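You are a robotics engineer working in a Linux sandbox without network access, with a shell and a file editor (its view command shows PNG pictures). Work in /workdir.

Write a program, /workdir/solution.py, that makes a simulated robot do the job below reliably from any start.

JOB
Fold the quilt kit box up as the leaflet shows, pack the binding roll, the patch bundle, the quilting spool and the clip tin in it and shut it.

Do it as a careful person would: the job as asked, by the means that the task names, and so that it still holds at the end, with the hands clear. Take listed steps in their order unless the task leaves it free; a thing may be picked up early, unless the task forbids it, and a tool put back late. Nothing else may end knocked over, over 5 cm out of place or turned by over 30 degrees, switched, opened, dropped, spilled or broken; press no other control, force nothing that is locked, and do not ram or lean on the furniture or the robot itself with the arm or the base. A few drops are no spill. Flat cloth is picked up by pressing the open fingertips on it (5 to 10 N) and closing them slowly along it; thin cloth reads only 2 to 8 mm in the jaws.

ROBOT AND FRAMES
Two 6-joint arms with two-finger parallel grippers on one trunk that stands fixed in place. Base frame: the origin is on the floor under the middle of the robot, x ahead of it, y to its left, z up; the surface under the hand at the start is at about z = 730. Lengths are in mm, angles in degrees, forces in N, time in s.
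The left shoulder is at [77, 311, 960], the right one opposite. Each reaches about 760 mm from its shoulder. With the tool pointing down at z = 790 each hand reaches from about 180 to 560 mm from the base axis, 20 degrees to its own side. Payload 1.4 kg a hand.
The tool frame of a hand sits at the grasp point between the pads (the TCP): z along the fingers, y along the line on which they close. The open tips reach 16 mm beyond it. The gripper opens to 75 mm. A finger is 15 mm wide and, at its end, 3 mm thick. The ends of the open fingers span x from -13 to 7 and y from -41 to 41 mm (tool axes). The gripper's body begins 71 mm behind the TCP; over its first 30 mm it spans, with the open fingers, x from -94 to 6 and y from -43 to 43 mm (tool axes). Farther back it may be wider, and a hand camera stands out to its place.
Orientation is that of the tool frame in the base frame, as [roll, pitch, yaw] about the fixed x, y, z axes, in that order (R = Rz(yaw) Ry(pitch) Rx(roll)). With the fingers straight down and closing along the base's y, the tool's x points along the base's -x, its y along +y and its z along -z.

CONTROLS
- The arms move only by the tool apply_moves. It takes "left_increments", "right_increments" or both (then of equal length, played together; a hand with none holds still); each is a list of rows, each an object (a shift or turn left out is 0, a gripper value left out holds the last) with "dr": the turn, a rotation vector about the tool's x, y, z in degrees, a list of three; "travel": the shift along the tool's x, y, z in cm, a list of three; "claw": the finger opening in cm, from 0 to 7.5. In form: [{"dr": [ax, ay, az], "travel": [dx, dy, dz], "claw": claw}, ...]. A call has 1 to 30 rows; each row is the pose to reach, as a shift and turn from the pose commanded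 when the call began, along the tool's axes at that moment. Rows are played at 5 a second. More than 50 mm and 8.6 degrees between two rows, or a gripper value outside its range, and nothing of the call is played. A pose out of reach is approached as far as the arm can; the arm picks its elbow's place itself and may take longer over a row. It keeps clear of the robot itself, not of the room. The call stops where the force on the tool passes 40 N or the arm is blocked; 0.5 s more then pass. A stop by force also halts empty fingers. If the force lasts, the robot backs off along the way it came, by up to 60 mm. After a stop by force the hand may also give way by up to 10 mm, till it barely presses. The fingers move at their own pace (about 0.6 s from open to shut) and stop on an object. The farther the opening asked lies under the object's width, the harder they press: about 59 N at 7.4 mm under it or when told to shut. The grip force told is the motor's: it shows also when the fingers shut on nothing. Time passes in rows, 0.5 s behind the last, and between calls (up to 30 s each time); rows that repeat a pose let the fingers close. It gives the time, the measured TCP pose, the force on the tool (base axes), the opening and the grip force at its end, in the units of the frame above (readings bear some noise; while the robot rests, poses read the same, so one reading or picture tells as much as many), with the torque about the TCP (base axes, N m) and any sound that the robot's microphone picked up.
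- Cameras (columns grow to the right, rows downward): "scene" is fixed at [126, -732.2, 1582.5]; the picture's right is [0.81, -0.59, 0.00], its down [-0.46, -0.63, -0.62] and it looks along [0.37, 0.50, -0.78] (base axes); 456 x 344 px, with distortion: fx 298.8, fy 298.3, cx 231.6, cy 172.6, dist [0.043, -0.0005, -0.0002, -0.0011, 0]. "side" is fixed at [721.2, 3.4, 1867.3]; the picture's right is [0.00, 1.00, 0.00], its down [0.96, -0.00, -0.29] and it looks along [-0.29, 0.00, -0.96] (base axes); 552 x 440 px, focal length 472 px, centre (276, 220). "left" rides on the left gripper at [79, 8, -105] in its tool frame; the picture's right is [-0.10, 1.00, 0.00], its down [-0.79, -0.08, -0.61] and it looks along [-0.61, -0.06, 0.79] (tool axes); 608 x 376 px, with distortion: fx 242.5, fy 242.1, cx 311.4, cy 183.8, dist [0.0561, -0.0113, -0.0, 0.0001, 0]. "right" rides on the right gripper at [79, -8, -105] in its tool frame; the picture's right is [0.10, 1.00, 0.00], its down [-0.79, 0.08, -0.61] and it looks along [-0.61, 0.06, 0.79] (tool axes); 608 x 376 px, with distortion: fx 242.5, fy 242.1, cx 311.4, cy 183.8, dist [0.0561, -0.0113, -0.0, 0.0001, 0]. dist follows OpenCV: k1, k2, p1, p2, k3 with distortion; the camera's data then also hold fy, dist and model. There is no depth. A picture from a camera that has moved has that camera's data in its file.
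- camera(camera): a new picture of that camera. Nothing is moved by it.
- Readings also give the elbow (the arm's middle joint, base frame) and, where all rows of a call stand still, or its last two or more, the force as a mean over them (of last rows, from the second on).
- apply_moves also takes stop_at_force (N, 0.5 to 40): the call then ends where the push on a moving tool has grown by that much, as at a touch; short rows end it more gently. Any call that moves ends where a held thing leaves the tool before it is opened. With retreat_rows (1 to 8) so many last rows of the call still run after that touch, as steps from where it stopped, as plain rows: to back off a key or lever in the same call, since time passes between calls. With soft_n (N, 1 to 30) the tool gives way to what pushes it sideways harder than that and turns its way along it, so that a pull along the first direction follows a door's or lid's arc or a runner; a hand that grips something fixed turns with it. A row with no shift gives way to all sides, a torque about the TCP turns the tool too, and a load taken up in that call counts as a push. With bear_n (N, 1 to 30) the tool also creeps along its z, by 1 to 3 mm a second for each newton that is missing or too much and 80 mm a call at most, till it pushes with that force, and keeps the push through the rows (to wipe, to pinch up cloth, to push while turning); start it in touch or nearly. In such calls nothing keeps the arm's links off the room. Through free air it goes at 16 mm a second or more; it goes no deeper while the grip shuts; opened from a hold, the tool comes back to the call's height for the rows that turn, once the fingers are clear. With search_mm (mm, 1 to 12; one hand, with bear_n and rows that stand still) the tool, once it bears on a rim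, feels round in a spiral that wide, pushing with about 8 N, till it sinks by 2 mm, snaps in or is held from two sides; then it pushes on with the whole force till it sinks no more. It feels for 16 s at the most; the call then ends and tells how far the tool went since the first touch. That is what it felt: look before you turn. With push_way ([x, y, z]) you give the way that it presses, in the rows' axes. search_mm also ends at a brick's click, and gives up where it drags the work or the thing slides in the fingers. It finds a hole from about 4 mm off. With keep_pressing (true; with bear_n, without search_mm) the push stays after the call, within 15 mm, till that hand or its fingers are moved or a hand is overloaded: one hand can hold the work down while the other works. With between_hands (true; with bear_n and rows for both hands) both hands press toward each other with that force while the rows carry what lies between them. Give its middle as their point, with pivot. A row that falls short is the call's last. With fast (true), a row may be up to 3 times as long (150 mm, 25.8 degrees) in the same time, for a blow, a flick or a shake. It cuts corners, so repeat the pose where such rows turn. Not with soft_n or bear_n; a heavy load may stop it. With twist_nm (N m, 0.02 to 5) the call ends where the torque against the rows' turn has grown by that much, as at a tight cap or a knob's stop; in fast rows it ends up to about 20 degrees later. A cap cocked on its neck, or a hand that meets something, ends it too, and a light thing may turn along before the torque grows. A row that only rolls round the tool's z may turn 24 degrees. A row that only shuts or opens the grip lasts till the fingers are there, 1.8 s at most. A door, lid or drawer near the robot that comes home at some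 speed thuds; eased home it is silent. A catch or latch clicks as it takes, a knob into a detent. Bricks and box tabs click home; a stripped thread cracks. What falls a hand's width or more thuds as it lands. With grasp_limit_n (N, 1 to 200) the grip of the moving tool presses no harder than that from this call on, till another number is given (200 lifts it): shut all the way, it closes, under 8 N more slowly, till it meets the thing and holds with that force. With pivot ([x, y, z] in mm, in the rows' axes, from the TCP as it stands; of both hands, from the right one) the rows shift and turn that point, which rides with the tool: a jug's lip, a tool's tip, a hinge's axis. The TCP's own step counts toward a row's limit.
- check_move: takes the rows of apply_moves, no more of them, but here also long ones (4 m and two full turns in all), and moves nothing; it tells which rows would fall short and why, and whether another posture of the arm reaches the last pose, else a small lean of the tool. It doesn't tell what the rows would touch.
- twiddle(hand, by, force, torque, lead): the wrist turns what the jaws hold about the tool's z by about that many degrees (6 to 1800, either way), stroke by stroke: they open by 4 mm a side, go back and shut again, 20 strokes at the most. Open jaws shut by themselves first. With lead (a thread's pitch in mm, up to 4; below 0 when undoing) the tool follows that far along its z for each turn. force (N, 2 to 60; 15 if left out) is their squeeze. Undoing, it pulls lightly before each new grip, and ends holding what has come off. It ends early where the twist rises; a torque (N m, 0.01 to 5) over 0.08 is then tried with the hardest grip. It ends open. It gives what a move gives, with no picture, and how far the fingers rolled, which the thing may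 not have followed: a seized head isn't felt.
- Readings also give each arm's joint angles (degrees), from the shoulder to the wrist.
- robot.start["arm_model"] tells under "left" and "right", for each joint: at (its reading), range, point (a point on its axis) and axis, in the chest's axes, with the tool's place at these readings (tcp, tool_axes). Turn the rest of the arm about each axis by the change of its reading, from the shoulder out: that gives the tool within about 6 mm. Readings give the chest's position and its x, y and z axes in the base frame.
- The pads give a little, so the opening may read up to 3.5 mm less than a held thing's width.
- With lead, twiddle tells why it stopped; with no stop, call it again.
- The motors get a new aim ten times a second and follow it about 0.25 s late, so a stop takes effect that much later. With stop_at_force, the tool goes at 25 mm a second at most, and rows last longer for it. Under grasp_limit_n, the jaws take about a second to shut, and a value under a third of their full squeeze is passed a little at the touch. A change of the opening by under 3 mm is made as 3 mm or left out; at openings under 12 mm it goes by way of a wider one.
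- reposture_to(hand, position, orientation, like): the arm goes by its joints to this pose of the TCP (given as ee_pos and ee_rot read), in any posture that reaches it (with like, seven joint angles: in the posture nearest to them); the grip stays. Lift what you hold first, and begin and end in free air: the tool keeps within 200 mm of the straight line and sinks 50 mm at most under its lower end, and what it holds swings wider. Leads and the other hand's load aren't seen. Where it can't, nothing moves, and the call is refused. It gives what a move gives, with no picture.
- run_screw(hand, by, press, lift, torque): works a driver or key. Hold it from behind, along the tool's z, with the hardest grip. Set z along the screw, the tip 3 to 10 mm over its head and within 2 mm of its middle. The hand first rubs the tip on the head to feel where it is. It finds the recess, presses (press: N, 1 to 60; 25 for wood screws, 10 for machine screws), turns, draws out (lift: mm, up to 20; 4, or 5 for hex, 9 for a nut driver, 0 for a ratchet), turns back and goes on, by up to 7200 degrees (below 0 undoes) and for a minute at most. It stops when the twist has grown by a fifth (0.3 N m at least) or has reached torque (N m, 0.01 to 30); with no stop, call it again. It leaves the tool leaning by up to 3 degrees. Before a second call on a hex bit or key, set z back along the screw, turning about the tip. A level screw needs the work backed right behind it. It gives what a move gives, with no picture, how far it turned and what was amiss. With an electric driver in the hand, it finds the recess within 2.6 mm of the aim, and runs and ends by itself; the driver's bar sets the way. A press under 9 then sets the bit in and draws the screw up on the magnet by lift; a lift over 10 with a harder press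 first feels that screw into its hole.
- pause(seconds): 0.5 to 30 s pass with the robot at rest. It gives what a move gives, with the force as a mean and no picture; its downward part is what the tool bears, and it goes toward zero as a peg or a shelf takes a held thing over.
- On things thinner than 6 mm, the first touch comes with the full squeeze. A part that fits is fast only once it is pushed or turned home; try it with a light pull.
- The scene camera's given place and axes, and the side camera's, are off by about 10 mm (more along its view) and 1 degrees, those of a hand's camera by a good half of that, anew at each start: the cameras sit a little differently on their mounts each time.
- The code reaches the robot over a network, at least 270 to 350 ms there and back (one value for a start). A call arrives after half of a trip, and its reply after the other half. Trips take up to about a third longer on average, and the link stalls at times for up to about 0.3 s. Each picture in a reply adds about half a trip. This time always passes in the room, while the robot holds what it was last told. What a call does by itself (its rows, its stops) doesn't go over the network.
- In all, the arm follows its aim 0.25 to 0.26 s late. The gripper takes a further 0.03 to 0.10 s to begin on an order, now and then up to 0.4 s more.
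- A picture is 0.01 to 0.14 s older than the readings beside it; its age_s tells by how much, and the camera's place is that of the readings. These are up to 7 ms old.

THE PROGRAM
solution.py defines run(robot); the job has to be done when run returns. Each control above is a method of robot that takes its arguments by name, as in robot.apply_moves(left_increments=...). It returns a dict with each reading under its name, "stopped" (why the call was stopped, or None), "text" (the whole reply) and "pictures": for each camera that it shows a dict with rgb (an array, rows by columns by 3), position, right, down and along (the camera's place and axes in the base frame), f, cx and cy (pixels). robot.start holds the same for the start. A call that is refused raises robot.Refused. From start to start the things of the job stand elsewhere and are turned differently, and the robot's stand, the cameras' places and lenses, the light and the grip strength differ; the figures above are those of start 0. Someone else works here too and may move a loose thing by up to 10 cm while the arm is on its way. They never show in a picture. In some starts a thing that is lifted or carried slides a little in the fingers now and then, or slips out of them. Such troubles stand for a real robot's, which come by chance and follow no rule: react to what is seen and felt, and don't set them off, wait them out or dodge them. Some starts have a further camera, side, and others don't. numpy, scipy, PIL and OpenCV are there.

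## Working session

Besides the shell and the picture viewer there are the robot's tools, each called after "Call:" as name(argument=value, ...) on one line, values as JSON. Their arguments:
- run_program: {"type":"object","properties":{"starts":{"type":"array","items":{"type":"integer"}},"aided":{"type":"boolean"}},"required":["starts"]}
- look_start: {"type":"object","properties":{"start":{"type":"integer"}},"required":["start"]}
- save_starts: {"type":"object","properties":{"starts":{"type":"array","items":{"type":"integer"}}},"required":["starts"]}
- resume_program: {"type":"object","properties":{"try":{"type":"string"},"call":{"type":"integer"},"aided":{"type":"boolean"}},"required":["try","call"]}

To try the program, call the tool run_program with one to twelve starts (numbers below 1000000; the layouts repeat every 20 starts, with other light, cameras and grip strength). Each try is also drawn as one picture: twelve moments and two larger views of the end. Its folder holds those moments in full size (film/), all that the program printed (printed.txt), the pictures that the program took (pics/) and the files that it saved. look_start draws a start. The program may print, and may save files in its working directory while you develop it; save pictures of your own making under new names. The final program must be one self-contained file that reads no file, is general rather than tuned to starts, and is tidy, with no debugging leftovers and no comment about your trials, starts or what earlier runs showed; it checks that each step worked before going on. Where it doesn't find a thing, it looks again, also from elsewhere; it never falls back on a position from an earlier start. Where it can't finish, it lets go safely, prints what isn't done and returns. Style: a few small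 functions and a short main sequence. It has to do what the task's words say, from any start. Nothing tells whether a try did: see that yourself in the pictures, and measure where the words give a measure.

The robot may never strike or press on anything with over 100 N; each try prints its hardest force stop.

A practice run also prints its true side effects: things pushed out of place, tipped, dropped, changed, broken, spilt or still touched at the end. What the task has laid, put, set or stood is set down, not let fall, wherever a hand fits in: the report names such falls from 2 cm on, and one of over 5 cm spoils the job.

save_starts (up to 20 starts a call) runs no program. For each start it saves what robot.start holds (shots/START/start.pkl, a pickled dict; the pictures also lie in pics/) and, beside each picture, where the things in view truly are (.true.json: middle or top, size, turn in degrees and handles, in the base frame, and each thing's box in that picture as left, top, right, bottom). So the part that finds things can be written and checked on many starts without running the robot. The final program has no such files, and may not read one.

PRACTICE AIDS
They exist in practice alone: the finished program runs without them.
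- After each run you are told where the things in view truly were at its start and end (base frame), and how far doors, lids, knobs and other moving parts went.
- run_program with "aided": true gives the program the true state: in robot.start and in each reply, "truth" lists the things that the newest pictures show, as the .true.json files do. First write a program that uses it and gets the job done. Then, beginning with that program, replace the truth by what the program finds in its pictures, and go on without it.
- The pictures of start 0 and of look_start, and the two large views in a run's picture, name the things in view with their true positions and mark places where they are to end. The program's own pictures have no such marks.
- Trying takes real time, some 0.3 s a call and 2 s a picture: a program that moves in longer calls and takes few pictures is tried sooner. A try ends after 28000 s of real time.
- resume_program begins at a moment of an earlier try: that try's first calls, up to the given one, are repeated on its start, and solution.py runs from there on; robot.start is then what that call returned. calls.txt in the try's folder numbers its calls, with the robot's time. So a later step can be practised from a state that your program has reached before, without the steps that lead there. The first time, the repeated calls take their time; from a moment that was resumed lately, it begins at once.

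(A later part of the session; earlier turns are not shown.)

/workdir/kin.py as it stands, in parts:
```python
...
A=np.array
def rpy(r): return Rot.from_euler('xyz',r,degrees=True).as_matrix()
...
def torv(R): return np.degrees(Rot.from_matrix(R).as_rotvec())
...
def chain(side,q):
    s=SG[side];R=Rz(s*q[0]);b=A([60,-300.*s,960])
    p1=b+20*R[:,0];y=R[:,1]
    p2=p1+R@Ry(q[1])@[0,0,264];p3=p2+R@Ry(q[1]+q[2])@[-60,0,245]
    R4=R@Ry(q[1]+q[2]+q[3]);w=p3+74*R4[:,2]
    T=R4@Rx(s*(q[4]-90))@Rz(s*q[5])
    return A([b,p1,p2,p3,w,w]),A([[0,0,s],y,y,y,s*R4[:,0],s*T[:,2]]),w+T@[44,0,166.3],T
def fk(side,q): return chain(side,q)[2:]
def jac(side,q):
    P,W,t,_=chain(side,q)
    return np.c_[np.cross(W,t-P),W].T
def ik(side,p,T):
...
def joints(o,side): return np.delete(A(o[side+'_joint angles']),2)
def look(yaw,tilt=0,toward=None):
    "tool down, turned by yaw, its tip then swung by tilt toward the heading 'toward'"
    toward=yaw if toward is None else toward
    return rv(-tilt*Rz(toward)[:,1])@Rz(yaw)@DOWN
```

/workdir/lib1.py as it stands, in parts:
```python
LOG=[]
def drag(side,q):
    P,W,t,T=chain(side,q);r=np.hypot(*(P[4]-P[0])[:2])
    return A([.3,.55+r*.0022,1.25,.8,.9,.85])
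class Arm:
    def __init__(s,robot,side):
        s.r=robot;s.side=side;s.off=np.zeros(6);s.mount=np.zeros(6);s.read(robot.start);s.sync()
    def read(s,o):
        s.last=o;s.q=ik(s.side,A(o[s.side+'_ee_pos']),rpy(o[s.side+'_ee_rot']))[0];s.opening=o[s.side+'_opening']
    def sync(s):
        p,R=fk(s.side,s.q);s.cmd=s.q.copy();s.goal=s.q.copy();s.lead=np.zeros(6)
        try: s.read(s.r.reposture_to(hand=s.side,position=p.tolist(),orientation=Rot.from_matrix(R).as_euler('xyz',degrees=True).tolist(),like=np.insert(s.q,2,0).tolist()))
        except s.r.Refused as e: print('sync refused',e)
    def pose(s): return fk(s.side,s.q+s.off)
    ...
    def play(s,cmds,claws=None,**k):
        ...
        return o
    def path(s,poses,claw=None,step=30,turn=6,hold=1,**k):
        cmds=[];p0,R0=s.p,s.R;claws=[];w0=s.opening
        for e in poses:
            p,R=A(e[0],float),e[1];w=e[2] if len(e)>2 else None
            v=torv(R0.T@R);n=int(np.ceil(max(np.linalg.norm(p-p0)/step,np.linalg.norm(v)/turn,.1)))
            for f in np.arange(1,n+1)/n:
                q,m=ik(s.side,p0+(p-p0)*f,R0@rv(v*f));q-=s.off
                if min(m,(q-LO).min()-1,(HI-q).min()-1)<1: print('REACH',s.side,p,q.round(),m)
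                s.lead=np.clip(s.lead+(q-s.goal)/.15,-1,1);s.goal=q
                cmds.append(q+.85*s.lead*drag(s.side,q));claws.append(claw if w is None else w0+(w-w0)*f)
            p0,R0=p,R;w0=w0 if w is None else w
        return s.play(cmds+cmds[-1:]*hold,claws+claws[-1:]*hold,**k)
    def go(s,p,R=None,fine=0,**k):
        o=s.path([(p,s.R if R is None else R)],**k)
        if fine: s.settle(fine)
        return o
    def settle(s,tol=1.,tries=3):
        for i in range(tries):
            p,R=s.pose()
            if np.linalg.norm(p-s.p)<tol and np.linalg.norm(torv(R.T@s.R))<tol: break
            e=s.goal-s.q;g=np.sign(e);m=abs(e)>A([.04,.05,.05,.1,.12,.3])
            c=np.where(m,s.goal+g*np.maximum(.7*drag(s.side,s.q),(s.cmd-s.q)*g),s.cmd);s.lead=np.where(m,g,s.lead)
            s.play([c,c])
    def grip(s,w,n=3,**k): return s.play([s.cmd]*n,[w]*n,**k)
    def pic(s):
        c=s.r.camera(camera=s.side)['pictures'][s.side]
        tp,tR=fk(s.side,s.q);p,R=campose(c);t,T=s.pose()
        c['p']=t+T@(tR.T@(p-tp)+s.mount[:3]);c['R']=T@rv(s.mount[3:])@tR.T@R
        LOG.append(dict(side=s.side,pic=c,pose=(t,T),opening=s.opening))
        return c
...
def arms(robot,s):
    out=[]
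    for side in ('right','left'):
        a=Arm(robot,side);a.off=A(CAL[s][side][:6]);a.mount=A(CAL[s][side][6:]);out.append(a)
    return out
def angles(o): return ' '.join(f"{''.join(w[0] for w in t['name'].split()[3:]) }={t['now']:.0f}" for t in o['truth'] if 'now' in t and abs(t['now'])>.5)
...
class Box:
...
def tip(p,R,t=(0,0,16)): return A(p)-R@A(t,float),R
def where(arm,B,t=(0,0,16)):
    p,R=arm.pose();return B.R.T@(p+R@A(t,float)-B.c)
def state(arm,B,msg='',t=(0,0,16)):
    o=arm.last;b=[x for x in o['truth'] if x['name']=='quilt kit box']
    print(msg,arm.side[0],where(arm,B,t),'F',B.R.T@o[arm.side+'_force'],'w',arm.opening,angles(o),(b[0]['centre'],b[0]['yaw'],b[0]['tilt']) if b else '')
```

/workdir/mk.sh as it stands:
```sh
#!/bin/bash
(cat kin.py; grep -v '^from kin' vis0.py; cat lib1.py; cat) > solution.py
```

Call:
run_program(starts=[7], aided=true)

```text
start 7: the program ran to its end; ended at 54 s after 36 calls; force stops 0; side effects: kit box is still touched; picture: runs/008_start7/film.png
truly, at the start (base frame, mm): quilt kit box middle [414.0, -75.0, 731.0], turned -169.0 degrees; binding roll middle [575.0, 288.0, 753.0], turned 117.0 degrees; quilt kit box inside top [414.0, -77.0, 733.0], turned -169.0 degrees; patch bundle middle [435.0, 288.0, 749.0], turned 121.0 degrees; quilting spool middle [518.0, 339.0, 755.0], turned 117.0 degrees; clip tin middle [487.0, 236.0, 747.0], turned 114.0 degrees; quilt kit box right side middle [298.0, -98.0, 731.0], turned to 0.0 degrees (shut 90.0, open 0.0); quilt kit box right front ear middle [276.0, 10.0, 731.0], turned to -0.0 degrees (shut 90.0, open 0.0); quilt kit box front wall middle [393.0, 32.0, 731.0], turned to -0.0 degrees (shut 90.0, open 0.0); quilt kit box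 right back ear middle [319.0, -205.0, 731.0], turned to 0.0 degrees (shut 90.0, open 0.0); quilt kit box wall top middle [387.0, 60.0, 731.0], turned to -0.0 degrees (shut 90.0, open 0.0); quilt kit box back wall middle [435.0, -182.0, 731.0], turned to -0.0 degrees (shut 90.0, open 0.0); quilt kit box inner wall middle [382.0, 87.0, 731.0], turned to -0.0 degrees (shut 90.0, open 0.0); quilt kit box left side middle [530.0, -52.0, 731.0], turned to 0.0 degrees (shut 90.0, open 0.0); quilt kit box left front ear middle [509.0, 56.0, 731.0], turned to -0.0 degrees (shut 90.0, open 0.0); quilt kit box right lid wing middle [350.0, -309.0, 731.0], turned to 0.0 degrees (shut 90.0, open 0.0)
truly, at the end (base frame, mm): quilt kit box middle [422.0, -81.0, 731.0], turned -170.0 degrees; binding roll middle [575.0, 288.0, 753.0], turned 117.0 degrees; quilt kit box inside top [422.0, -83.0, 733.0], turned -170.0 degrees; patch bundle middle [435.0, 288.0, 749.0], turned 121.0 degrees; quilting spool middle [518.0, 339.0, 755.0], turned 117.0 degrees; clip tin middle [487.0, 236.0, 747.0], turned 114.0 degrees; quilt kit box front wall middle [402.0, 26.0, 732.0], turned to 0.0 degrees (shut 90.0, open 0.0); quilt kit box wall top middle [397.0, 54.0, 732.0], turned to -0.0 degrees (shut 90.0, open 0.0); quilt kit box left front ear middle [518.0, 48.0, 732.0], turned to 0.0 degrees (shut 90.0, open 0.0); quilt kit box left side middle [538.0, -60.0, 732.0], turned to 0.0 degrees (shut 90.0, open 0.0); quilt kit box inner wall middle [392.0, 81.0, 732.0], turned to -0.0 degrees (shut 90.0, open 0.0); quilt kit box right side middle [305.0, -103.0, 732.0], turned to 0.0 degrees (shut 90.0, open 0.0); quilt kit box right back ear middle [325.0, -210.0, 732.0], turned to 0.0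 degrees (shut 90.0, open 0.0); quilt kit box right front ear middle [285.0, 5.0, 732.0], turned to 0.0 degrees (shut 90.0, open 0.0); quilt kit box back wall middle [441.0, -189.0, 731.0], turned to 0.0 degrees (shut 90.0, open 0.0); quilt kit box left back ear middle [558.0, -167.0, 732.0], turned to 0.0 degrees (shut 90.0, open 0.0)
truly, parts that move: quilt kit box right side turns from 90 (shut) to 0 (open) degrees: 0 at the start, 0 to 0 on the way, 0 at the end; quilt kit box right front ear turns from 90 (shut) to 0 (open) degrees: -0 at the start, -0 to -0 on the way, 0 at the end; quilt kit box front wall turns from 90 (shut) to 0 (open) degrees: -0 at the start, -0 to -0 on the way, 0 at the end; quilt kit box right back ear turns from 90 (shut) to 0 (open) degrees: 0 at the start, 0 to 0 on the way, 0 at the end; quilt kit box wall top turns from 90 (shut) to 0 (open) degrees: -0 at the start, -0 to -0 on the way, -0 at the end; quilt kit box back wall turns from 90 (shut) to 0 (open) degrees: -0 at the start, -0 to -0 on the way, 0 at the end; quilt kit box inner wall turns from 90 (shut) to 0 (open) degrees: -0 at the start, -0 to -0 on the way, -0 at the end; quilt kit box left side turns from 90 (shut) to 0 (open) degrees: 0 at the start, 0 to 0 on the way, 0 at the end
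 right ["right hand out of reach, approached as far as the arm can: row 18 (row 18: the arm would meet the robot's body; short by 7.0 mm and 5.0 degrees)"]
STOP None
5 l [37.6 53.4  4.8] F [-0.5  0.2  3.6] w 0.0  ([414.0, -75.0, 732.0], -169.0, 0)
0 l [38.8 51.9  4.3] F [-1.7  2.2  5. ] w 0.0  ([415.0, -76.0, 732.0], -169.0, 0)
-5 l [40.5 49.2  4.2] F [-2.   2.   7.8] w 0.0  ([417.0, -78.0, 732.0], -169.0, 0)
-10 l [42.9 46.7  3.8] F [-3.7  5.5 11.6] w 0.0  ([419.0, -79.0, 731.0], -169.0, 0)
-15 l [43.7 45.4  3.6] F [-5.3  7.7 12.6] w 0.0  ([420.0, -80.0, 731.0], -169.0, 0)
9 right ["right hand out of reach, approached as far as the arm can: row 3 (row 3: the arm would meet the robot's body; short by 12.0 mm and 1.0 degrees)"]
STOP None
13 right ["right hand out of reach, approached as far as the arm can: row 1 (row 1: the arm would meet the robot's body; short by 20.0 mm and 2.0 degrees)"]
STOP None
2 r [-163.3  -47.3   18.4] F [0.3 0.  0. ] w 0.0  ([421.0, -81.0, 731.0], -170.0, 0)
14 right ["right hand out of reach, approached as far as the arm can: row 1 (row 1: the arm would meet the robot's body; short by 18.0 mm and 2.0 degrees)"]
STOP None
-1 r [-161.5  -44.7   17.1] F [0.8 0.  0.2] w 0.0  ([421.0, -81.0, 731.0], -170.0, 0)
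15 right ["right hand out of reach, approached as far as the arm can: row 1 (row 1: the arm would meet the robot's body; short by 20.0 mm and 2.0 degrees)"]
STOP None
-3 r [-161.3  -45.3   17. ] F [0.2 0.1 0.4] w 0.0  ([421.0, -81.0, 731.0], -170.0, 0)
-148 r [-148.6  -37.1   -0.8] F [-6.   0.1  8.7] w 0.0  ([421.0, -81.0, 731.0], -170.0, 0)
-143 r [-148.3  -37.5   -0.9] F [-12.8   1.5  12. ] w 0.0  ([421.0, -81.0, 731.0], -170.0, 0)
-138 r [-148.   -37.3   -1.1] F [-16.8   1.9  16.6] w 0.0  ([421.0, -81.0, 731.0], -170.0, 0)
-133 r [-147.7  -37.5   -1.3] F [-20.1   1.6  22.5] w 0.0  ([421.0, -81.0, 731.0], -170.0, 0)
2 r [-147.3  -37.3   -0.5] F [-11.    3.6   3.6] w 0.0  ([421.0, -81.0, 731.0], -170.0, 0)
6 r [-135.2  -36.6    3.5] F [-2.4  0.3 -4.7] w 0.0  ([421.0, -81.0, 731.0], -170.0, 0)
10 r [-131.   -34.2    8.7] F [-1.2  0.8 -4.8] w 0.0  ([421.0, -81.0, 731.0], -170.0, 0)
15 r [-129.6  -34.2   13.9] F [-1.4  0.1 -5. ] w 0.0  ([422.0, -81.0, 731.0], -170.0, 0)
20 r [-126.7  -34.8   17.9] F [-1.9  0.7 -4.8] w 0.0  ([422.0, -81.0, 731.0], -170.0, 0)
30 r [-123.   -35.9   29.4] F [-2.4  1.3 -4.6] w 0.0  ([422.0, -81.0, 731.0], -170.0, 0)
 r [-161.1  -41.3   77.8] F [ 3.2  0.7 -1.2] w 0.0  ([422.0, -81.0, 731.0], -170.0, 0)
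```

```bash
cd /workdir; python3 - <<'E'
from kin import *
np.set_printoptions(precision=2,suppress=True,linewidth=170)
for f in ['007','008']:
  for side in ['right','left']:
    X=[];Y=[];X2=[];Y2=[]
    for e in pickle.load(open(f'runs/{f}_start7/log.pkl','rb')):
        if e.get('side')!=side or 'cmd' not in e or 'out of reach' in e['o']['text']: continue
        o=e['o'];q=ik(side,A(o[side+'_ee_pos']),rpy(o[side+'_ee_rot']))[0];J=jac(side,q);J[:3]/=1000
        M=np.linalg.inv(J.T)*np.radians(e['cmd']-q)
        X.append(-M[:3]);Y.append(o[side+'_force']);X2.append(-M[3:]);Y2.append(o[side+'_torque'])
    X=np.vstack(X);Y=np.hstack(Y);k=np.linalg.lstsq(X,Y,rcond=None)[0];print(f,side,k,np.std(Y-X@k),np.std(Y))
    X=np.vstack(X2);Y=np.hstack(Y2);k=np.linalg.lstsq(X,Y,rcond=None)[0];print('   tq',k,np.std(Y-X@k),np.std(Y))
for e in pickle.load(open(f'runs/008_start7/log.pkl','rb')):
    if 'cmd' not in e or 'out of reach' in e['o']['text']: continue
    side=e['side'];o=e['o'];q=ik(side,A(o[side+'_ee_pos']),rpy(o[side+'_ee_rot']))[0];J=jac(side,q);J[:3]/=1000
    if np.linalg.norm(o[side+'_force'])>9: print(side,e['cmd']-q,-J[:3].T@o[side+'_force'],o[side+'_torque'])
E
```

```text
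007 right [ 40.88  43.34  36.36  -3.69 110.64   5.27] 1.0688191875176702 3.360417742990804
   tq [-4.79 -0.29 -0.26  3.37  6.68  5.19] 0.026092412246783502 0.06529839443279357
007 left [-10.71  47.77  51.09   7.48 -26.5   -6.31] 0.35720018790792035 2.4440949245068206
   tq [10.18  0.87  5.58 -0.01  6.19  1.18] 0.021032155832961644 0.07855924869520811
008 right [68.4  64.55 46.46  2.95 38.26 -6.51] 2.091036709208656 7.238576111845764
   tq [-8.33 -4.29  5.09 -0.17 -4.15  6.26] 0.06317070986008795 0.10040535756454631
008 left [-104.5    54.5    21.56   20.26   82.18   -8.24] 1.2872525334718556 5.054617789480469
   tq [67.4  -8.19  0.24  1.08 -7.86  3.86] 0.027797190151314547 0.06019620225927803
left [ 0.14  3.18  0.68 -0.93  0.33 -0.61] [ 0.3   4.18  0.78 -0.14  0.   -0.02] [0.11, 0.16, 0.07]
left [ 0.09  3.86  0.34 -1.04  0.25 -0.64] [ 0.35  4.12  0.03 -0.59 -0.   -0.03] [0.08, 0.15, 0.08]
right [-0.87  1.55 -0.37 -2.55 -0.93 -1.28] [-0.74  1.15 -0.78 -0.4  -0.29 -0.03] [-0.09, 0.05, -0.14]
right [-1.66  1.83 -1.11 -2.01 -1.1  -1.3 ] [-1.88  1.16 -1.98 -0.97  0.13 -0.21] [0.17, 0.02, -0.09]
right [-2.49  2.08 -1.22 -2.56 -1.21 -1.32] [-2.48  1.69 -2.55 -1.3   0.11 -0.27] [0.32, 0.1, 0.01]
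right [-3.13  2.44 -1.78 -2.64 -1.25 -1.71] [-2.79  2.54 -2.95 -1.55 -0.18 -0.27] [0.35, 0.16, 0.05]
right [-2.11  0.06 -1.69 -2.08  0.51 -1.41] [-2.18 -0.23 -1.84 -0.9   1.03 -0.34] [0.06, -0.01, -0.1]
```

```bash
cd /workdir; cat >> lib1.py <<'E'
KP=A([1.,1.,1.,.4,.2,.15])
def press(arm,F,t=(0,0,16),n=3):
    P,W,p,T=chain(arm.side,arm.q);tau=np.cross(W,p+T@A(t,float)-P)@A(F,float)/1000
    c=arm.q+tau/KP+np.clip(tau/KP/.4,-1,1)*drag(arm.side,arm.q)*.8;arm.goal=arm.q.copy();arm.lead=np.clip(tau/KP/.4,-1,1)
    arm.play([arm.cmd+(c-arm.cmd)*(i+1)/n for i in range(n)])
def hold(L,B,x,y,TL,F=10):
    L.go(*tip(B(x,y,100),TL),claw=0);L.go(*tip(B(x,y,15),TL));L.go(*tip(B(x,y,1),TL),step=4);state(L,B,'touch');press(L,[0,0,-F]);state(L,B,'press')
E
./mk.sh <<'E'
def main(robot):
    R,L=arms(robot,16);B=Box(robot.start['truth'])
    TR=look(B.yaw+90,15,B.yaw)
    R.go(*tip(B(-160,-40,80),TR),claw=0)
    TL=look(-52,42)
    hold(L,B,30,50,TL);B=Box(L.last['truth'])
    R.go(*tip(B(-152,-40,8),TR),fine=1.5)
    for z in (3,1,0): R.go(*tip(B(-152,-40,z),TR));state(R,B,z)
    for x in (-149,-146,-143,-140): R.go(*tip(B(x,-40,.5),TR),step=3);state(R,B,x)
    R.pic()
    for a in (3,6,10,15,20,30,40,50,60,70,80,90):
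        R.go(*tip(B(-93.5-47*np.cos(np.radians(a)),-40,.5+47*np.sin(np.radians(a))),TR),step=3);state(R,B,a)
    R.pic()
    R.go(*tip(B(-160,-40,70),TR));state(R,B)
E
```

```text
(no output)
```

Call:
run_program(starts=[16], aided=true)

```text
start 16: the program ran to its end; ended at 49 s after 33 calls; force stops 0; side effects: kit box is still touched; picture: runs/009_start16/film.png
truly, at the start (base frame, mm): quilt kit box middle [431.0, -170.0, 731.0], turned 176.0 degrees; binding roll middle [299.0, 189.0, 753.0], turned -90.0 degrees; quilt kit box inside top [431.0, -172.0, 733.0], turned 176.0 degrees; patch bundle middle [423.0, 125.0, 749.0], turned -86.0 degrees; quilting spool middle [326.0, 117.0, 755.0], turned -90.0 degrees; clip tin middle [401.0, 195.0, 747.0], turned -93.0 degrees; quilt kit box right front ear middle [321.0, -52.0, 731.0], turned to -0.0 degrees (shut 90.0, open 0.0); quilt kit box right side middle [313.0, -161.0, 731.0], turned to 0.0 degrees (shut 90.0, open 0.0); parts board middle [361.0, 157.0, 734.0], turned -90.0 degrees; quilt kit box front wall middle [439.0, -61.0, 731.0], turned to -0.0 degrees (shut 90.0, open 0.0); quilt kit box right back ear middle [305.0, -270.0, 731.0], turned to 0.0 degrees (shut 90.0, open 0.0); quilt kit box wall top middle [441.0, -33.0, 731.0], turned to -0.0 degrees (shut 90.0, open 0.0); quilt kit box inner wall middle [444.0, -5.0, 731.0], turned to -0.0 degrees (shut 90.0, open 0.0); quilt kit box back wall middle [423.0, -279.0, 731.0], turned to -0.0 degrees (shut 90.0, open 0.0); quilt kit box right lid wing middle [307.0, -378.0, 731.0], turned to 0.0 degrees (shut 90.0, open 0.0); quilt kit box left front ear middle [558.0, -69.0, 731.0], turned to -0.0 degrees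 (shut 90.0, open 0.0)
truly, at the end (base frame, mm): quilt kit box middle [433.0, -171.0, 731.0], turned 176.0 degrees; binding roll middle [299.0, 189.0, 753.0], turned -90.0 degrees; quilt kit box inside top [432.0, -173.0, 733.0], turned 176.0 degrees; patch bundle middle [423.0, 125.0, 749.0], turned -86.0 degrees; quilting spool middle [326.0, 117.0, 755.0], turned -90.0 degrees; clip tin middle [401.0, 195.0, 747.0], turned -93.0 degrees; quilt kit box front wall middle [441.0, -63.0, 732.0], turned to 0.0 degrees (shut 90.0, open 0.0); quilt kit box wall top middle [443.0, -34.0, 732.0], turned to -0.0 degrees (shut 90.0, open 0.0); quilt kit box right side middle [314.0, -162.0, 732.0], turned to 0.0 degrees (shut 90.0, open 0.0); quilt kit box inner wall middle [445.0, -6.0, 732.0], turned to -0.0 degrees (shut 90.0, open 0.0); quilt kit box left front ear middle [559.0, -71.0, 732.0], turned to 0.0 degrees (shut 90.0, open 0.0); quilt kit box right back ear middle [306.0, -271.0, 732.0], turned to 0.0 degrees (shut 90.0, open 0.0); quilt kit box left side middle [551.0, -181.0, 731.0], turned to 0.0 degrees (shut 90.0, open 0.0); quilt kit box right front ear middle [323.0, -53.0, 732.0], turned to 0.0 degrees (shut 90.0, open 0.0); quilt kit box back wall middle [424.0, -280.0, 731.0], turned to 0.0 degrees (shut 90.0, open 0.0); quilt kit box left back ear middle [542.0, -289.0, 732.0], turned to 0.0 degrees (shut 90.0, open 0.0)
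truly, parts that move: quilt kit box right front ear turns from 90 (shut) to 0 (open) degrees: -0 at the start, -0 to -0 on the way, 0 at the end; quilt kit box right side turns from 90 (shut) to 0 (open) degrees: 0 at the start, 0 to 0 on the way, 0 at the end; quilt kit box front wall turns from 90 (shut) to 0 (open) degrees: -0 at the start, -0 to -0 on the way, 0 at the end; quilt kit box right back ear turns from 90 (shut) to 0 (open) degrees: 0 at the start, 0 to 0 on the way, 0 at the end; quilt kit box wall top turns from 90 (shut) to 0 (open) degrees: -0 at the start, -0 to -0 on the way, -0 at the end; quilt kit box inner wall turns from 90 (shut) to 0 (open) degrees: -0 at the start, -0 to -0 on the way, -0 at the end; quilt kit box back wall turns from 90 (shut) to 0 (open) degrees: -0 at the start, -0 to -0 on the way, 0 at the end; quilt kit box right lid wing turns from 90 (shut) to 0 (open) degrees: 0 at the start, 0 to 0 on the way, 0 at the end
touch l [29.1 52.2  4.7] F [-3.9  3.2  5.5] w 0.0  ([432.0, -171.0, 731.0], 176.0, 0)
press l [29.2 54.9  1. ] F [-2.7  2.3 19.6] w 0.0  ([432.0, -171.0, 731.0], 176.0, 0)
3 r [-157.8  -45.6    1.3] F [0.1 0.8 2.3] w 0.0  ([432.0, -171.0, 731.0], 176.0, 0)
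1 r [-157.3  -45.2    0.7] F [-0.9 -0.2  5.9] w 0.0  ([432.0, -171.0, 731.0], 176.0, 0)
0 r [-157.3  -45.2    0.5] F [-3.  -0.1 10.2] w 0.0  ([432.0, -171.0, 731.0], 176.0, 0)
-149 r [-156.4  -45.     0.9] F [-7.  -1.5  7.8] w 0.0  ([432.0, -171.0, 731.0], 176.0, 0)
-146 r [-156.2  -45.2    0.9] F [-7.1 -1.6  8.2] w 0.0  ([432.0, -171.0, 731.0], 176.0, 0)
-143 r [-156.2  -45.1    0.7] F [-8.3 -2.1  9.8] w 0.0  ([432.0, -171.0, 731.0], 176.0, 0)
-140 r [-156.   -45.3    0.6] F [-10.5  -1.2  10.6] w 0.0  ([432.0, -171.0, 731.0], 176.0, 0)
3 r [-155.7  -45.     1.4] F [-4.2  2.6 -1.4] w 0.0  ([432.0, -171.0, 731.0], 176.0, 0)
6 r [-146.2  -39.6    4. ] F [-1.4  0.8 -3.7] w 0.0  ([432.0, -171.0, 731.0], 176.0, 0)
10 r [-143.5  -38.3    6.6] F [-2.   0.4 -5.4] w 0.0  ([432.0, -171.0, 731.0], 176.0, 0)
15 r [-141.2  -36.4   10.6] F [-1.3  0.2 -4.6] w 0.0  ([432.0, -171.0, 731.0], 176.0, 0)
20 r [-138.9  -36.6   14.8] F [-1.2  1.6 -4.3] w 0.0  ([432.0, -171.0, 731.0], 176.0, 0)
30 r [-135.7  -36.7   22.4] F [-1.2 -0.2 -4. ] w 0.0  ([432.0, -171.0, 731.0], 176.0, 0)
40 r [-131.1  -37.2   29.1] F [-1.9  1.3 -5. ] w 0.0  ([432.0, -171.0, 731.0], 176.0, 0)
50 r [-125.5  -37.9   34.7] F [-2.   0.7 -5.3] w 0.0  ([432.0, -171.0, 731.0], 176.0, 0)
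60 r [-117.4  -38.    40.7] F [-1.8  1.  -4.7] w 0.0  ([432.0, -171.0, 731.0], 176.0, 0)
70 r [-110.6  -38.9   43.6] F [-3.9 -0.7 -0.6] w 0.0  ([432.0, -171.0, 731.0], 176.0, 0)
80 r [-102.   -38.3   46.6] F [-5.1 -2.2  1.2] w 0.0  ([433.0, -171.0, 731.0], 176.0, 0)
90 r [-93.6 -38.9  47.5] F [-5.3 -2.4  0.9] w 0.0  ([433.0, -171.0, 731.0], 176.0, 0)
 r [-160.8  -41.2   69.1] F [ 4.   1.5 -2.1] w 0.0  ([433.0, -171.0, 731.0], 176.0, 0)
```

```bash
cd /workdir; python3 - <<'E'
from kin import *
np.set_printoptions(precision=2,suppress=True,linewidth=170,floatmode='fixed',sign=' ')
pq=None
for e in pickle.load(open(f'runs/009_start16/log.pkl','rb')):
    if 'cmd' not in e or e['side']!='right': continue
    side=e['side'];o=e['o'];q=ik(side,A(o[side+'_ee_pos']),rpy(o[side+'_ee_rot']))[0]
    if pq is not None: print('moved',q-pq,'lag',e['cmd']-q,'err',e['goal']-q, 'rd',joints(o,side)-q)
    pq=q
print(q)
E
```

```text
moved [ -1.89  18.26   4.31 -22.39  -0.53  -2.38] lag [-0.31  0.59  0.43 -1.05 -0.63 -0.42] err [-0.05 -0.30 -0.63 -0.37  0.13  0.30] rd [-0.06 -0.04  0.05 -0.06 -0.09 -0.07]
moved [-0.10 -0.12 -0.28 -1.04  0.12  0.29] lag [-0.26 -0.91 -1.23 -0.38  0.64  0.61] err [ 0.05 -0.18 -0.35  0.67  0.01  0.01] rd [-0.06 -0.02  0.03 -0.02 -0.01 -0.06]
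moved [ 0.34 -0.03 -0.52  0.24  0.12  0.23] lag [-0.08 -1.06 -1.06  0.99  0.52  0.38] err [-0.29 -0.15  0.17  0.43 -0.11 -0.22] rd [-0.00  0.00 -0.05 -0.06 -0.03 -0.09]
moved [-0.21 -0.22  0.74  0.42 -0.05  0.09] lag [-0.29 -0.99  0.30  1.00  0.57  0.28] err [-0.08  0.07 -0.57  0.01 -0.06 -0.31] rd [ 0.01  0.03  0.01  0.02  0.02 -0.09]
moved [-0.04  1.59  0.10 -0.83  0.01  0.06] lag [-0.30  0.76  0.54 -1.38  0.70  0.35] err [-0.04 -0.13 -0.52 -0.70 -0.07 -0.37] rd [-0.05  0.04  0.01 -0.05  0.01  0.05]
moved [-0.08  0.10  0.08 -0.41 -0.08 -0.06] lag [-0.22  1.22  0.51 -1.58  0.78  0.41] err [ 0.04  0.33 -0.56 -0.90  0.02 -0.31] rd [ 0.03  0.04 -0.08  0.06  0.09  0.12]
moved [ 0.00  0.06  0.01 -0.06  0.00  0.00] lag [-0.22  1.44  0.52 -1.82  0.78  0.41] err [ 0.04  0.56 -0.54 -1.14  0.02 -0.31] rd [ 0.03  0.08 -0.08  0.02  0.09  0.12]
moved [-0.12  0.41 -1.01  1.38 -0.06 -0.32] lag [-0.62  1.17 -1.09 -1.70  0.23 -1.24] err [-0.36  0.27 -0.03 -2.25 -0.03 -0.51] rd [ 0.05  0.07  0.03 -0.06  0.05 -0.06]
moved [-0.40  0.12 -0.50  0.84 -0.53 -0.62] lag [-0.74  1.32 -1.08 -2.29  0.17 -1.13] err [-0.48  0.43 -0.02 -2.97  0.41 -0.41] rd [ 0.05  0.06 -0.08 -0.00 -0.02  0.05]
moved [-0.15  0.24 -0.47  0.68 -0.26 -0.31] lag [-1.09  1.37 -1.10 -2.84 -0.16 -1.33] err [-0.83  0.47 -0.04 -3.52  0.56 -0.60] rd [ 0.00  0.02 -0.00  0.02  0.04 -0.03]
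moved [-0.39  0.20 -0.57  0.88 -0.48 -0.41] lag [-1.20  1.44 -1.03 -3.58  0.18 -1.41] err [-0.94  0.54  0.03 -4.26  0.95 -0.69] rd [-0.01  0.02 -0.03  0.04  0.01  0.08]
moved [ 0.00 -0.22 -0.01  0.11  0.01  0.10] lag [-1.01 -0.85 -0.91 -2.99  0.25 -1.10] err [-0.87  0.06  0.06 -3.67  0.95 -0.72] rd [-0.01  0.04 -0.01  0.03  0.00 -0.13]
moved [-0.59 -0.35 -0.50 -1.21 -0.02 -0.51] lag [-0.50 -1.13 -0.60 -1.04  0.24 -0.77] err [-0.31 -0.23  0.47 -1.72  0.96 -0.24] rd [-0.02  0.09 -0.01 -0.06  0.02 -0.01]
moved [-0.20 -0.64 -0.06  0.01 -0.02 -0.31] lag [-0.44 -1.31 -0.71 -0.07  0.20 -0.73] err [-0.18 -0.41  0.35 -0.75  0.97 -0.01] rd [-0.02 -0.07  0.05 -0.07  0.04 -0.01]
moved [-0.05 -0.92 -0.26  0.61 -0.04 -0.04] lag [-0.53 -1.35 -0.74  0.54  0.21 -0.83] err [-0.28 -0.45  0.32 -0.14  0.98 -0.11] rd [ 0.04  0.05  0.01 -0.08  0.08 -0.07]
moved [-0.30 -0.82 -0.49  1.25  0.07 -0.32] lag [-0.43 -1.41 -0.61  0.49  0.10 -0.71] err [-0.18 -0.50  0.46 -0.19  0.86  0.01] rd [ 0.03  0.07  0.00 -0.03 -0.10 -0.04]
moved [-0.49 -1.59 -0.78  2.21 -0.04 -0.50] lag [-0.50 -1.30 -0.74  0.58  0.03 -0.76] err [-0.24 -0.39  0.32 -0.10  0.80 -0.04] rd [ 0.03  0.06 -0.01  0.06 -0.06  0.06]
moved [-0.76 -1.06 -1.12  2.14 -0.07 -0.67] lag [-0.47 -1.30 -0.78  0.52 -0.04 -0.82] err [-0.22 -0.38  0.29 -0.16  0.72 -0.10] rd [ 0.08 -0.08  0.01  0.12  0.01  0.02]
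moved [-0.84 -0.58 -1.23  1.72  0.03 -0.88] lag [-0.51 -1.34 -0.89  0.62 -0.25 -0.81] err [-0.25 -0.41  0.17 -0.06  0.52 -0.09] rd [ 0.02  0.00 -0.06  0.10 -0.01  0.00]
moved [-1.11 -0.26 -1.77  1.85 -0.09 -1.02] lag [-0.37 -1.26 -0.60  0.27 -0.36 -0.76] err [-0.12 -0.32  0.46 -0.41  0.41 -0.03] rd [ 0.03  0.07  0.00 -0.04  0.07  0.03]
moved [-0.94  0.13 -1.12  0.75 -0.01 -1.29] lag [-0.46  0.39 -1.04  0.67 -0.56 -0.49] err [-0.21 -0.21  0.02 -0.01  0.20  0.23] rd [-0.13 -0.06 -0.07  0.01 -0.12 -0.08]
moved [-1.08  0.47 -1.66  0.79 -0.22 -0.76] lag [-0.44  0.91 -0.98  0.69 -0.56 -0.77] err [-0.18 -0.05  0.08  0.01  0.20 -0.05] rd [ 0.05 -0.03 -0.01 -0.08 -0.00 -0.03]
moved [-1.18  0.89 -1.56  0.49 -0.28 -1.17] lag [-0.29  1.00 -1.01  0.67 -0.50 -0.63] err [-0.03  0.03  0.05 -0.01  0.26  0.09] rd [ 0.04 -0.02 -0.05  0.03  0.08  0.04]
moved [  9.93 -13.61   9.42   6.23   2.10   9.96] lag [ 0.42 -0.96  0.94  0.63  0.93  0.93] err [ 0.16 -0.08 -0.13 -0.05  0.17  0.20] rd [ 0.01 -0.01  0.03 -0.10 -0.02  0.08]
[ 42.49   0.91 147.47  19.90 101.12 -45.28]
```

```bash
cd /workdir; python3 - <<'E'
s=open('lib1.py').read()
a=s.index('def drag');b=s.index('class Arm')
s=s[:a]+'''def drag(side,q):
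    "how far each joint trails its command, going up (row 0) and down (row 1)"
    P,W,t,T=chain(side,q);out=np.cross(W[1],[0,0,1.]);r=P@out
    hand=lambda j:.9*(r[4]-r[j])+.7*(r[4]+T@[10,0,70]@out-r[j])
    g2=abs(1.5*(r[2]-r[1])/2+(r[2]+r[3])/2-r[1]+hand(1))*9.8e-3;g3=abs((r[3]-r[2])/2+hand(2))*9.8e-3
    return A([[.3,.3+.09*g2,.1+.15*g3,.7,.8,.75],[.3,.45+.11*g2,.15+.2*g3,.8,.8,.75]])
'''+s[b:]
s=s.replace("s.mount=np.zeros(6);s.read","s.mount=np.zeros(6);s.gain=np.ones((2,6));s.read")
s=s.replace("""s.last=o;s.q=ik(s.side,A(o[s.side+'_ee_pos']),rpy(o[s.side+'_ee_rot']))[0];s.opening=o[s.side+'_opening']""","""s.last=o;s.opening=o[s.side+'_opening'];q=joints(o,s.side);p,R=fk(s.side,q);J=jac(s.side,q)
        M=np.r_[J[:3]*np.pi/180,J[3:],np.eye(6)]
        s.q=q+np.linalg.lstsq(M,np.r_[o[s.side+'_ee_pos']-p,torv(rpy(o[s.side+'_ee_rot'])@R.T),np.zeros(6)],rcond=None)[0]
    def lag(s,q,lead):
        d=drag(s.side,q)*s.gain
        return lead*np.where(lead>0,d[0],d[1])
    def learn(s,moving):
        d=drag(s.side,s.q)
        for j in np.flatnonzero(moving):
            k=int(s.lead[j]<0);seen=(s.cmd[j]-s.q[j])*np.sign(s.lead[j])/d[k,j]
            s.gain[k,j]+=.5*(np.clip(seen,.4,1.8)-s.gain[k,j])""")
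s=s.replace("hold=1,**k):\n        cmds=[];","hold=1,free=True,**k):\n        run=np.zeros(6);cmds=[];")
s=s.replace("s.lead=np.clip(s.lead+(q-s.goal)/.15,-1,1);s.goal=q","d=q-s.goal;run=np.where(run*d>0,run+d,d);s.lead=np.clip(s.lead+d/.15,-1,1);s.goal=q")
s=s.replace("q+.85*s.lead*drag(s.side,q)","q+.93*s.lag(q,s.lead)")
s=s.replace("        return s.play(cmds+cmds[-1:]*hold,claws+claws[-1:]*hold,**k)","""        q0=s.q;o=s.play(cmds+cmds[-1:]*hold,claws+claws[-1:]*hold,**k)
        if free: s.learn((abs(run)>.6)&(abs(s.q-q0)>.2)&(abs(s.lead)>.9))
        return o""")
a=s.index("            e=s.goal-s.q;g=");b=s.index("    def grip")
s=s[:a]+'''            s.nudge(s.goal)
    def nudge(s,q,free=True):
        e=q-s.q;g=np.sign(e);m=abs(e)>A([.05,.06,.06,.12,.15,.3]);q0=s.q
        c=np.where(m,q+g*np.maximum(.8*abs(s.lag(q,g)),np.minimum((s.cmd-s.q)*g,1.5*abs(s.lag(q,g)))-.25*abs(e)),s.cmd);s.lead=np.where(m,g,s.lead);s.goal=q
        s.play([(s.cmd+c)/2,c,c])
        if free: s.learn(m&((s.q-q0)*g>.12))
'''+s[b:]
s=s.replace("np.clip(tau/KP/.4,-1,1)*drag(arm.side,arm.q)*.8","arm.lag(arm.q,np.clip(tau/KP/.4,-1,1))*.8").replace("L.go(*tip(B(x,y,1),TL),step=4)","L.go(*tip(B(x,y,2),TL),step=4,free=False)")
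open('lib1.py','w').write(s)
E
./mk.sh <<'E'
def main(robot):
    R,L=arms(robot,16);B=Box(robot.start['truth'])
    TR=look(B.yaw+90,15,B.yaw)
    R.go(*tip(B(-160,-40,80),TR),claw=0)
    TL=look(-52,42)
    hold(L,B,30,50,TL,6);B=Box(L.last['truth'])
    rng=np.random.default_rng(0)
    for k in range(5):
        R.go(*tip(B(-152,-40,25)+rng.uniform(-15,15,3),TR),step=10)
        s=str(R.pose()[0]-R.p)
        for i in range(3): R.settle(.3,1);s+=str(R.pose()[0]-R.p)
        print(s)
    print(R.gain)
    R.go(*tip(B(-152,-40,8),TR),fine=1,step=10)
    R.go(*tip(B(-152,-40,2),TR),fine=.7,step=3);state(R,B)
    for x in (-150,-148,-146,-144,-142,-140): R.nudge(ik('right',*tip(B(x,-40,1.5),TR))[0]-R.off,False);state(R,B,x)
    R.pic()
    for a in (3,6,10,15,20,30,40,50,60,70,80,90):
        R.go(*tip(B(-93.5-47*np.cos(np.radians(a)),-40,1.5+47*np.sin(np.radians(a))),TR),step=3,free=False);state(R,B,a)
    R.pic()
    R.go(*tip(B(-160,-40,70),TR));state(R,B)
E
```

```text
(no output)
```

Call:
run_program(starts=[16], aided=true)

```text
start 16: the program ran to its end; ended at 80 s after 52 calls; force stops 0; side effects: kit box is still touched; picture: runs/010_start16/film.png
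truly, at the start (base frame, mm): quilt kit box middle [431.0, -170.0, 731.0], turned 176.0 degrees; binding roll middle [299.0, 189.0, 753.0], turned -90.0 degrees; quilt kit box inside top [431.0, -172.0, 733.0], turned 176.0 degrees; patch bundle middle [423.0, 125.0, 749.0], turned -86.0 degrees; quilting spool middle [326.0, 117.0, 755.0], turned -90.0 degrees; clip tin middle [401.0, 195.0, 747.0], turned -93.0 degrees; quilt kit box right front ear middle [321.0, -52.0, 731.0], turned to -0.0 degrees (shut 90.0, open 0.0); quilt kit box right side middle [313.0, -161.0, 731.0], turned to 0.0 degrees (shut 90.0, open 0.0); parts board middle [361.0, 157.0, 734.0], turned -90.0 degrees; quilt kit box front wall middle [439.0, -61.0, 731.0], turned to -0.0 degrees (shut 90.0, open 0.0); quilt kit box right back ear middle [305.0, -270.0, 731.0], turned to 0.0 degrees (shut 90.0, open 0.0); quilt kit box wall top middle [441.0, -33.0, 731.0], turned to -0.0 degrees (shut 90.0, open 0.0); quilt kit box inner wall middle [444.0, -5.0, 731.0], turned to -0.0 degrees (shut 90.0, open 0.0); quilt kit box back wall middle [423.0, -279.0, 731.0], turned to -0.0 degrees (shut 90.0, open 0.0); quilt kit box right lid wing middle [307.0, -378.0, 731.0], turned to 0.0 degrees (shut 90.0, open 0.0); quilt kit box left front ear middle [558.0, -69.0, 731.0], turned to -0.0 degrees (shut 90.0, open 0.0)
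truly, at the end (base frame, mm): quilt kit box middle [432.0, -171.0, 731.0], turned 176.0 degrees; binding roll middle [299.0, 189.0, 753.0], turned -90.0 degrees; quilt kit box inside top [432.0, -173.0, 733.0], turned 176.0 degrees; patch bundle middle [423.0, 125.0, 749.0], turned -86.0 degrees; quilting spool middle [326.0, 117.0, 755.0], turned -90.0 degrees; clip tin middle [401.0, 195.0, 747.0], turned -93.0 degrees; quilt kit box front wall middle [440.0, -62.0, 731.0], turned to 0.0 degrees (shut 90.0, open 0.0); quilt kit box wall top middle [443.0, -34.0, 732.0], turned to -0.0 degrees (shut 90.0, open 0.0); quilt kit box right side middle [314.0, -162.0, 731.0], turned to -0.0 degrees (shut 90.0, open 0.0); quilt kit box left front ear middle [559.0, -70.0, 731.0], turned to 0.0 degrees (shut 90.0, open 0.0); quilt kit box inner wall middle [445.0, -6.0, 732.0], turned to -0.0 degrees (shut 90.0, open 0.0); quilt kit box right back ear middle [306.0, -271.0, 732.0], turned to 0.0 degrees (shut 90.0, open 0.0); quilt kit box left side middle [551.0, -180.0, 731.0], turned to 0.0 degrees (shut 90.0, open 0.0); quilt kit box right front ear middle [322.0, -52.0, 732.0], turned to 0.0 degrees (shut 90.0, open 0.0); quilt kit box back wall middle [424.0, -280.0, 731.0], turned to 0.0 degrees (shut 90.0, open 0.0); quilt kit box left back ear middle [542.0, -288.0, 731.0], turned to 0.0 degrees (shut 90.0, open 0.0)
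truly, parts that move: quilt kit box right front ear turns from 90 (shut) to 0 (open) degrees: -0 at the start, -0 to -0 on the way, 0 at the end; quilt kit box right side turns from 90 (shut) to 0 (open) degrees: 0 at the start, 0 to 0 on the way, -0 at the end; quilt kit box front wall turns from 90 (shut) to 0 (open) degrees: -0 at the start, -0 to -0 on the way, 0 at the end; quilt kit box right back ear turns from 90 (shut) to 0 (open) degrees: 0 at the start, 0 to 0 on the way, 0 at the end; quilt kit box wall top turns from 90 (shut) to 0 (open) degrees: -0 at the start, -0 to -0 on the way, -0 at the end; quilt kit box inner wall turns from 90 (shut) to 0 (open) degrees: -0 at the start, -0 to -0 on the way, -0 at the end; quilt kit box back wall turns from 90 (shut) to 0 (open) degrees: -0 at the start, -0 to -0 on the way, 0 at the end; quilt kit box right lid wing turns from 90 (shut) to 0 (open) degrees: 0 at the start, 0 to 0 on the way, 0 at the end
touch l [28.9 50.2  5. ] F [-3.5  2.6  4.3] w 0.0  ([431.0, -170.0, 731.0], 176.0, 0)
press l [28.9 51.9  2.7] F [ 0.5 -0.1 12.3] w 0.0  ([432.0, -170.0, 731.0], 176.0, 0)
[0.5 1.1 0.4][ 1.   0.7 -0.2][-0.1  1.2 -0.3][-1.2 -1.3 -0.4]
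[-0.4 -1.  -0.6][-0.1 -0.2  0.1][-0.1 -0.2  0.1][-0.1 -0.2  0.1]
[-1.8 -0.5 -0.1][-0.3  0.2 -0.4][-0.1  0.3 -0.5][1.6 1.6 0.9]
[-0.5 -0.4  0.2][ 0.3  0.5 -0.5][1.8 1.  0.3][0.4 1.3 0. ]
[ 0.3  0.9 -0.5][ 0.3 -0.8 -0.3][-0.1 -0.1  0.1][-0.1 -0.1  0.1]
[[0.6 1.  1.4 0.8 0.9 0.7]
 [1.1 1.2 1.3 0.9 0.8 0.9]]
 r [-152.   -39.5    2.1] F [ 2.7  1.8 -3.7] w 0.0  ([432.0, -171.0, 731.0], 176.0, 0)
-150 r [-150.6  -39.8    1.3] F [-4.4 -1.3  3.2] w 0.0  ([432.0, -171.0, 731.0], 176.0, 0)
-148 r [-148.   -38.     1.8] F [-4.1 -2.6  2.6] w 0.0  ([432.0, -171.0, 731.0], 176.0, 0)
-146 r [-146.2  -38.4    1.3] F [-3.9 -1.9  1.6] w 0.0  ([432.0, -171.0, 731.0], 176.0, 0)
-144 r [-145.3  -39.4    1.9] F [-4.4 -2.5  1.3] w 0.0  ([432.0, -171.0, 731.0], 176.0, 0)
-142 r [-145.2  -40.9    1. ] F [-5.  -2.1  2.6] w 0.0  ([432.0, -171.0, 731.0], 176.0, 0)
-140 r [-144.9  -41.4    1. ] F [-6.  -2.1  4.8] w 0.0  ([432.0, -171.0, 731.0], 176.0, 0)
3 r [-144.4  -41.     2.2] F [-1.3  1.5 -5.1] w 0.0  ([432.0, -171.0, 731.0], 176.0, 0)
6 r [-141.3  -39.2    6.2] F [-1.8  0.2 -4.8] w 0.0  ([432.0, -171.0, 731.0], 176.0, 0)
10 r [-141.4  -39.3    9.3] F [-2.4 -0.1 -3.9] w 0.0  ([432.0, -171.0, 731.0], 176.0, 0)
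15 r [-139.4  -39.6   13. ] F [-1.2  0.1 -5. ] w 0.0  ([432.0, -171.0, 731.0], 176.0, 0)
20 r [-138.   -39.2   16.7] F [-2.3  1.  -5.6] w 0.0  ([432.0, -171.0, 731.0], 176.0, 0)
30 r [-135.  -40.   24.] F [-1.4 -0.1 -4.8] w 0.0  ([432.0, -171.0, 731.0], 176.0, 0)
40 r [-129.7  -39.9   31.7] F [-1.8  1.1 -4.6] w 0.0  ([432.0, -171.0, 731.0], 176.0, 0)
50 r [-124.3  -39.1   36.3] F [-1.4  0.8 -5.2] w 0.0  ([432.0, -171.0, 731.0], 176.0, 0)
60 r [-117.4  -39.7   41.6] F [-0.9  0.5 -4.8] w 0.0  ([432.0, -171.0, 731.0], 176.0, 0)
70 r [-109.9  -38.5   45.9] F [-4.2 -2.2  0.4] w 0.0  ([432.0, -171.0, 731.0], 176.0, 0)
80 r [-102.2  -38.6   47.4] F [-5.5 -2.4  1.7] w 0.0  ([432.0, -171.0, 731.0], 176.0, 0)
90 r [-93.5 -38.9  48.4] F [-4.8 -3.4  1.5] w 0.0  ([432.0, -171.0, 731.0], 176.0, 0)
 r [-158.6  -39.1   70.2] F [ 4.7  2.9 -1.6] w 0.0  ([432.0, -171.0, 731.0], 176.0, 0)
```

```bash
cd /workdir; cat >> lib1.py <<'E'
def q_of(arm,p,R): return ik(arm.side,p,R)[0]-arm.off
def brief(arm,B,t=(0,0,16)):
    w=where(arm,B,t);return f"[{w[0]:.1f},{w[1]:.1f},{w[2]:.1f}|{angles(arm.last)}]"
E
./mk.sh <<'E'
def main(robot):
    R,L=arms(robot,16);B=Box(robot.start['truth'])
    R.go(*tip(B(-160,-40,80),look(B.yaw+90,15,B.yaw)),claw=0)
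    TL=look(-52,42)
    hold(L,B,30,50,TL,12);B=Box(L.last['truth'])
    for tilt,pre in [(0,6),(15,6),(22,6),(15,12)]:
        TR=look(B.yaw+90,tilt,B.yaw)
        R.go(*tip(B(-154,-40,20),TR),step=10)
        R.go(*tip(B(-152,-40,8),TR),fine=1,step=10)
        R.go(*tip(B(-151,-40,2),TR),fine=.7,step=3);s=brief(R,B)
        for x in (-149,-147,-145,-143): R.nudge(q_of(R,*tip(B(x,-40,1.2),TR)),False);s+=brief(R,B)
        R.go(*tip(B(-145+pre,-40,1.2),TR),step=3,free=False);s+=brief(R,B);print(tilt,pre,s);state(R,B)
        R.pic();s=''
        for z in (3,5,7,10,15):
            R.go(*tip(B(-145+pre,-40,z),TR),step=1,free=False);s+=brief(R,B)
        print('  ',s)
        R.go(*tip(B(-160,-40,30),TR));B=Box(R.last['truth'])
E
```

```text
(no output)
```

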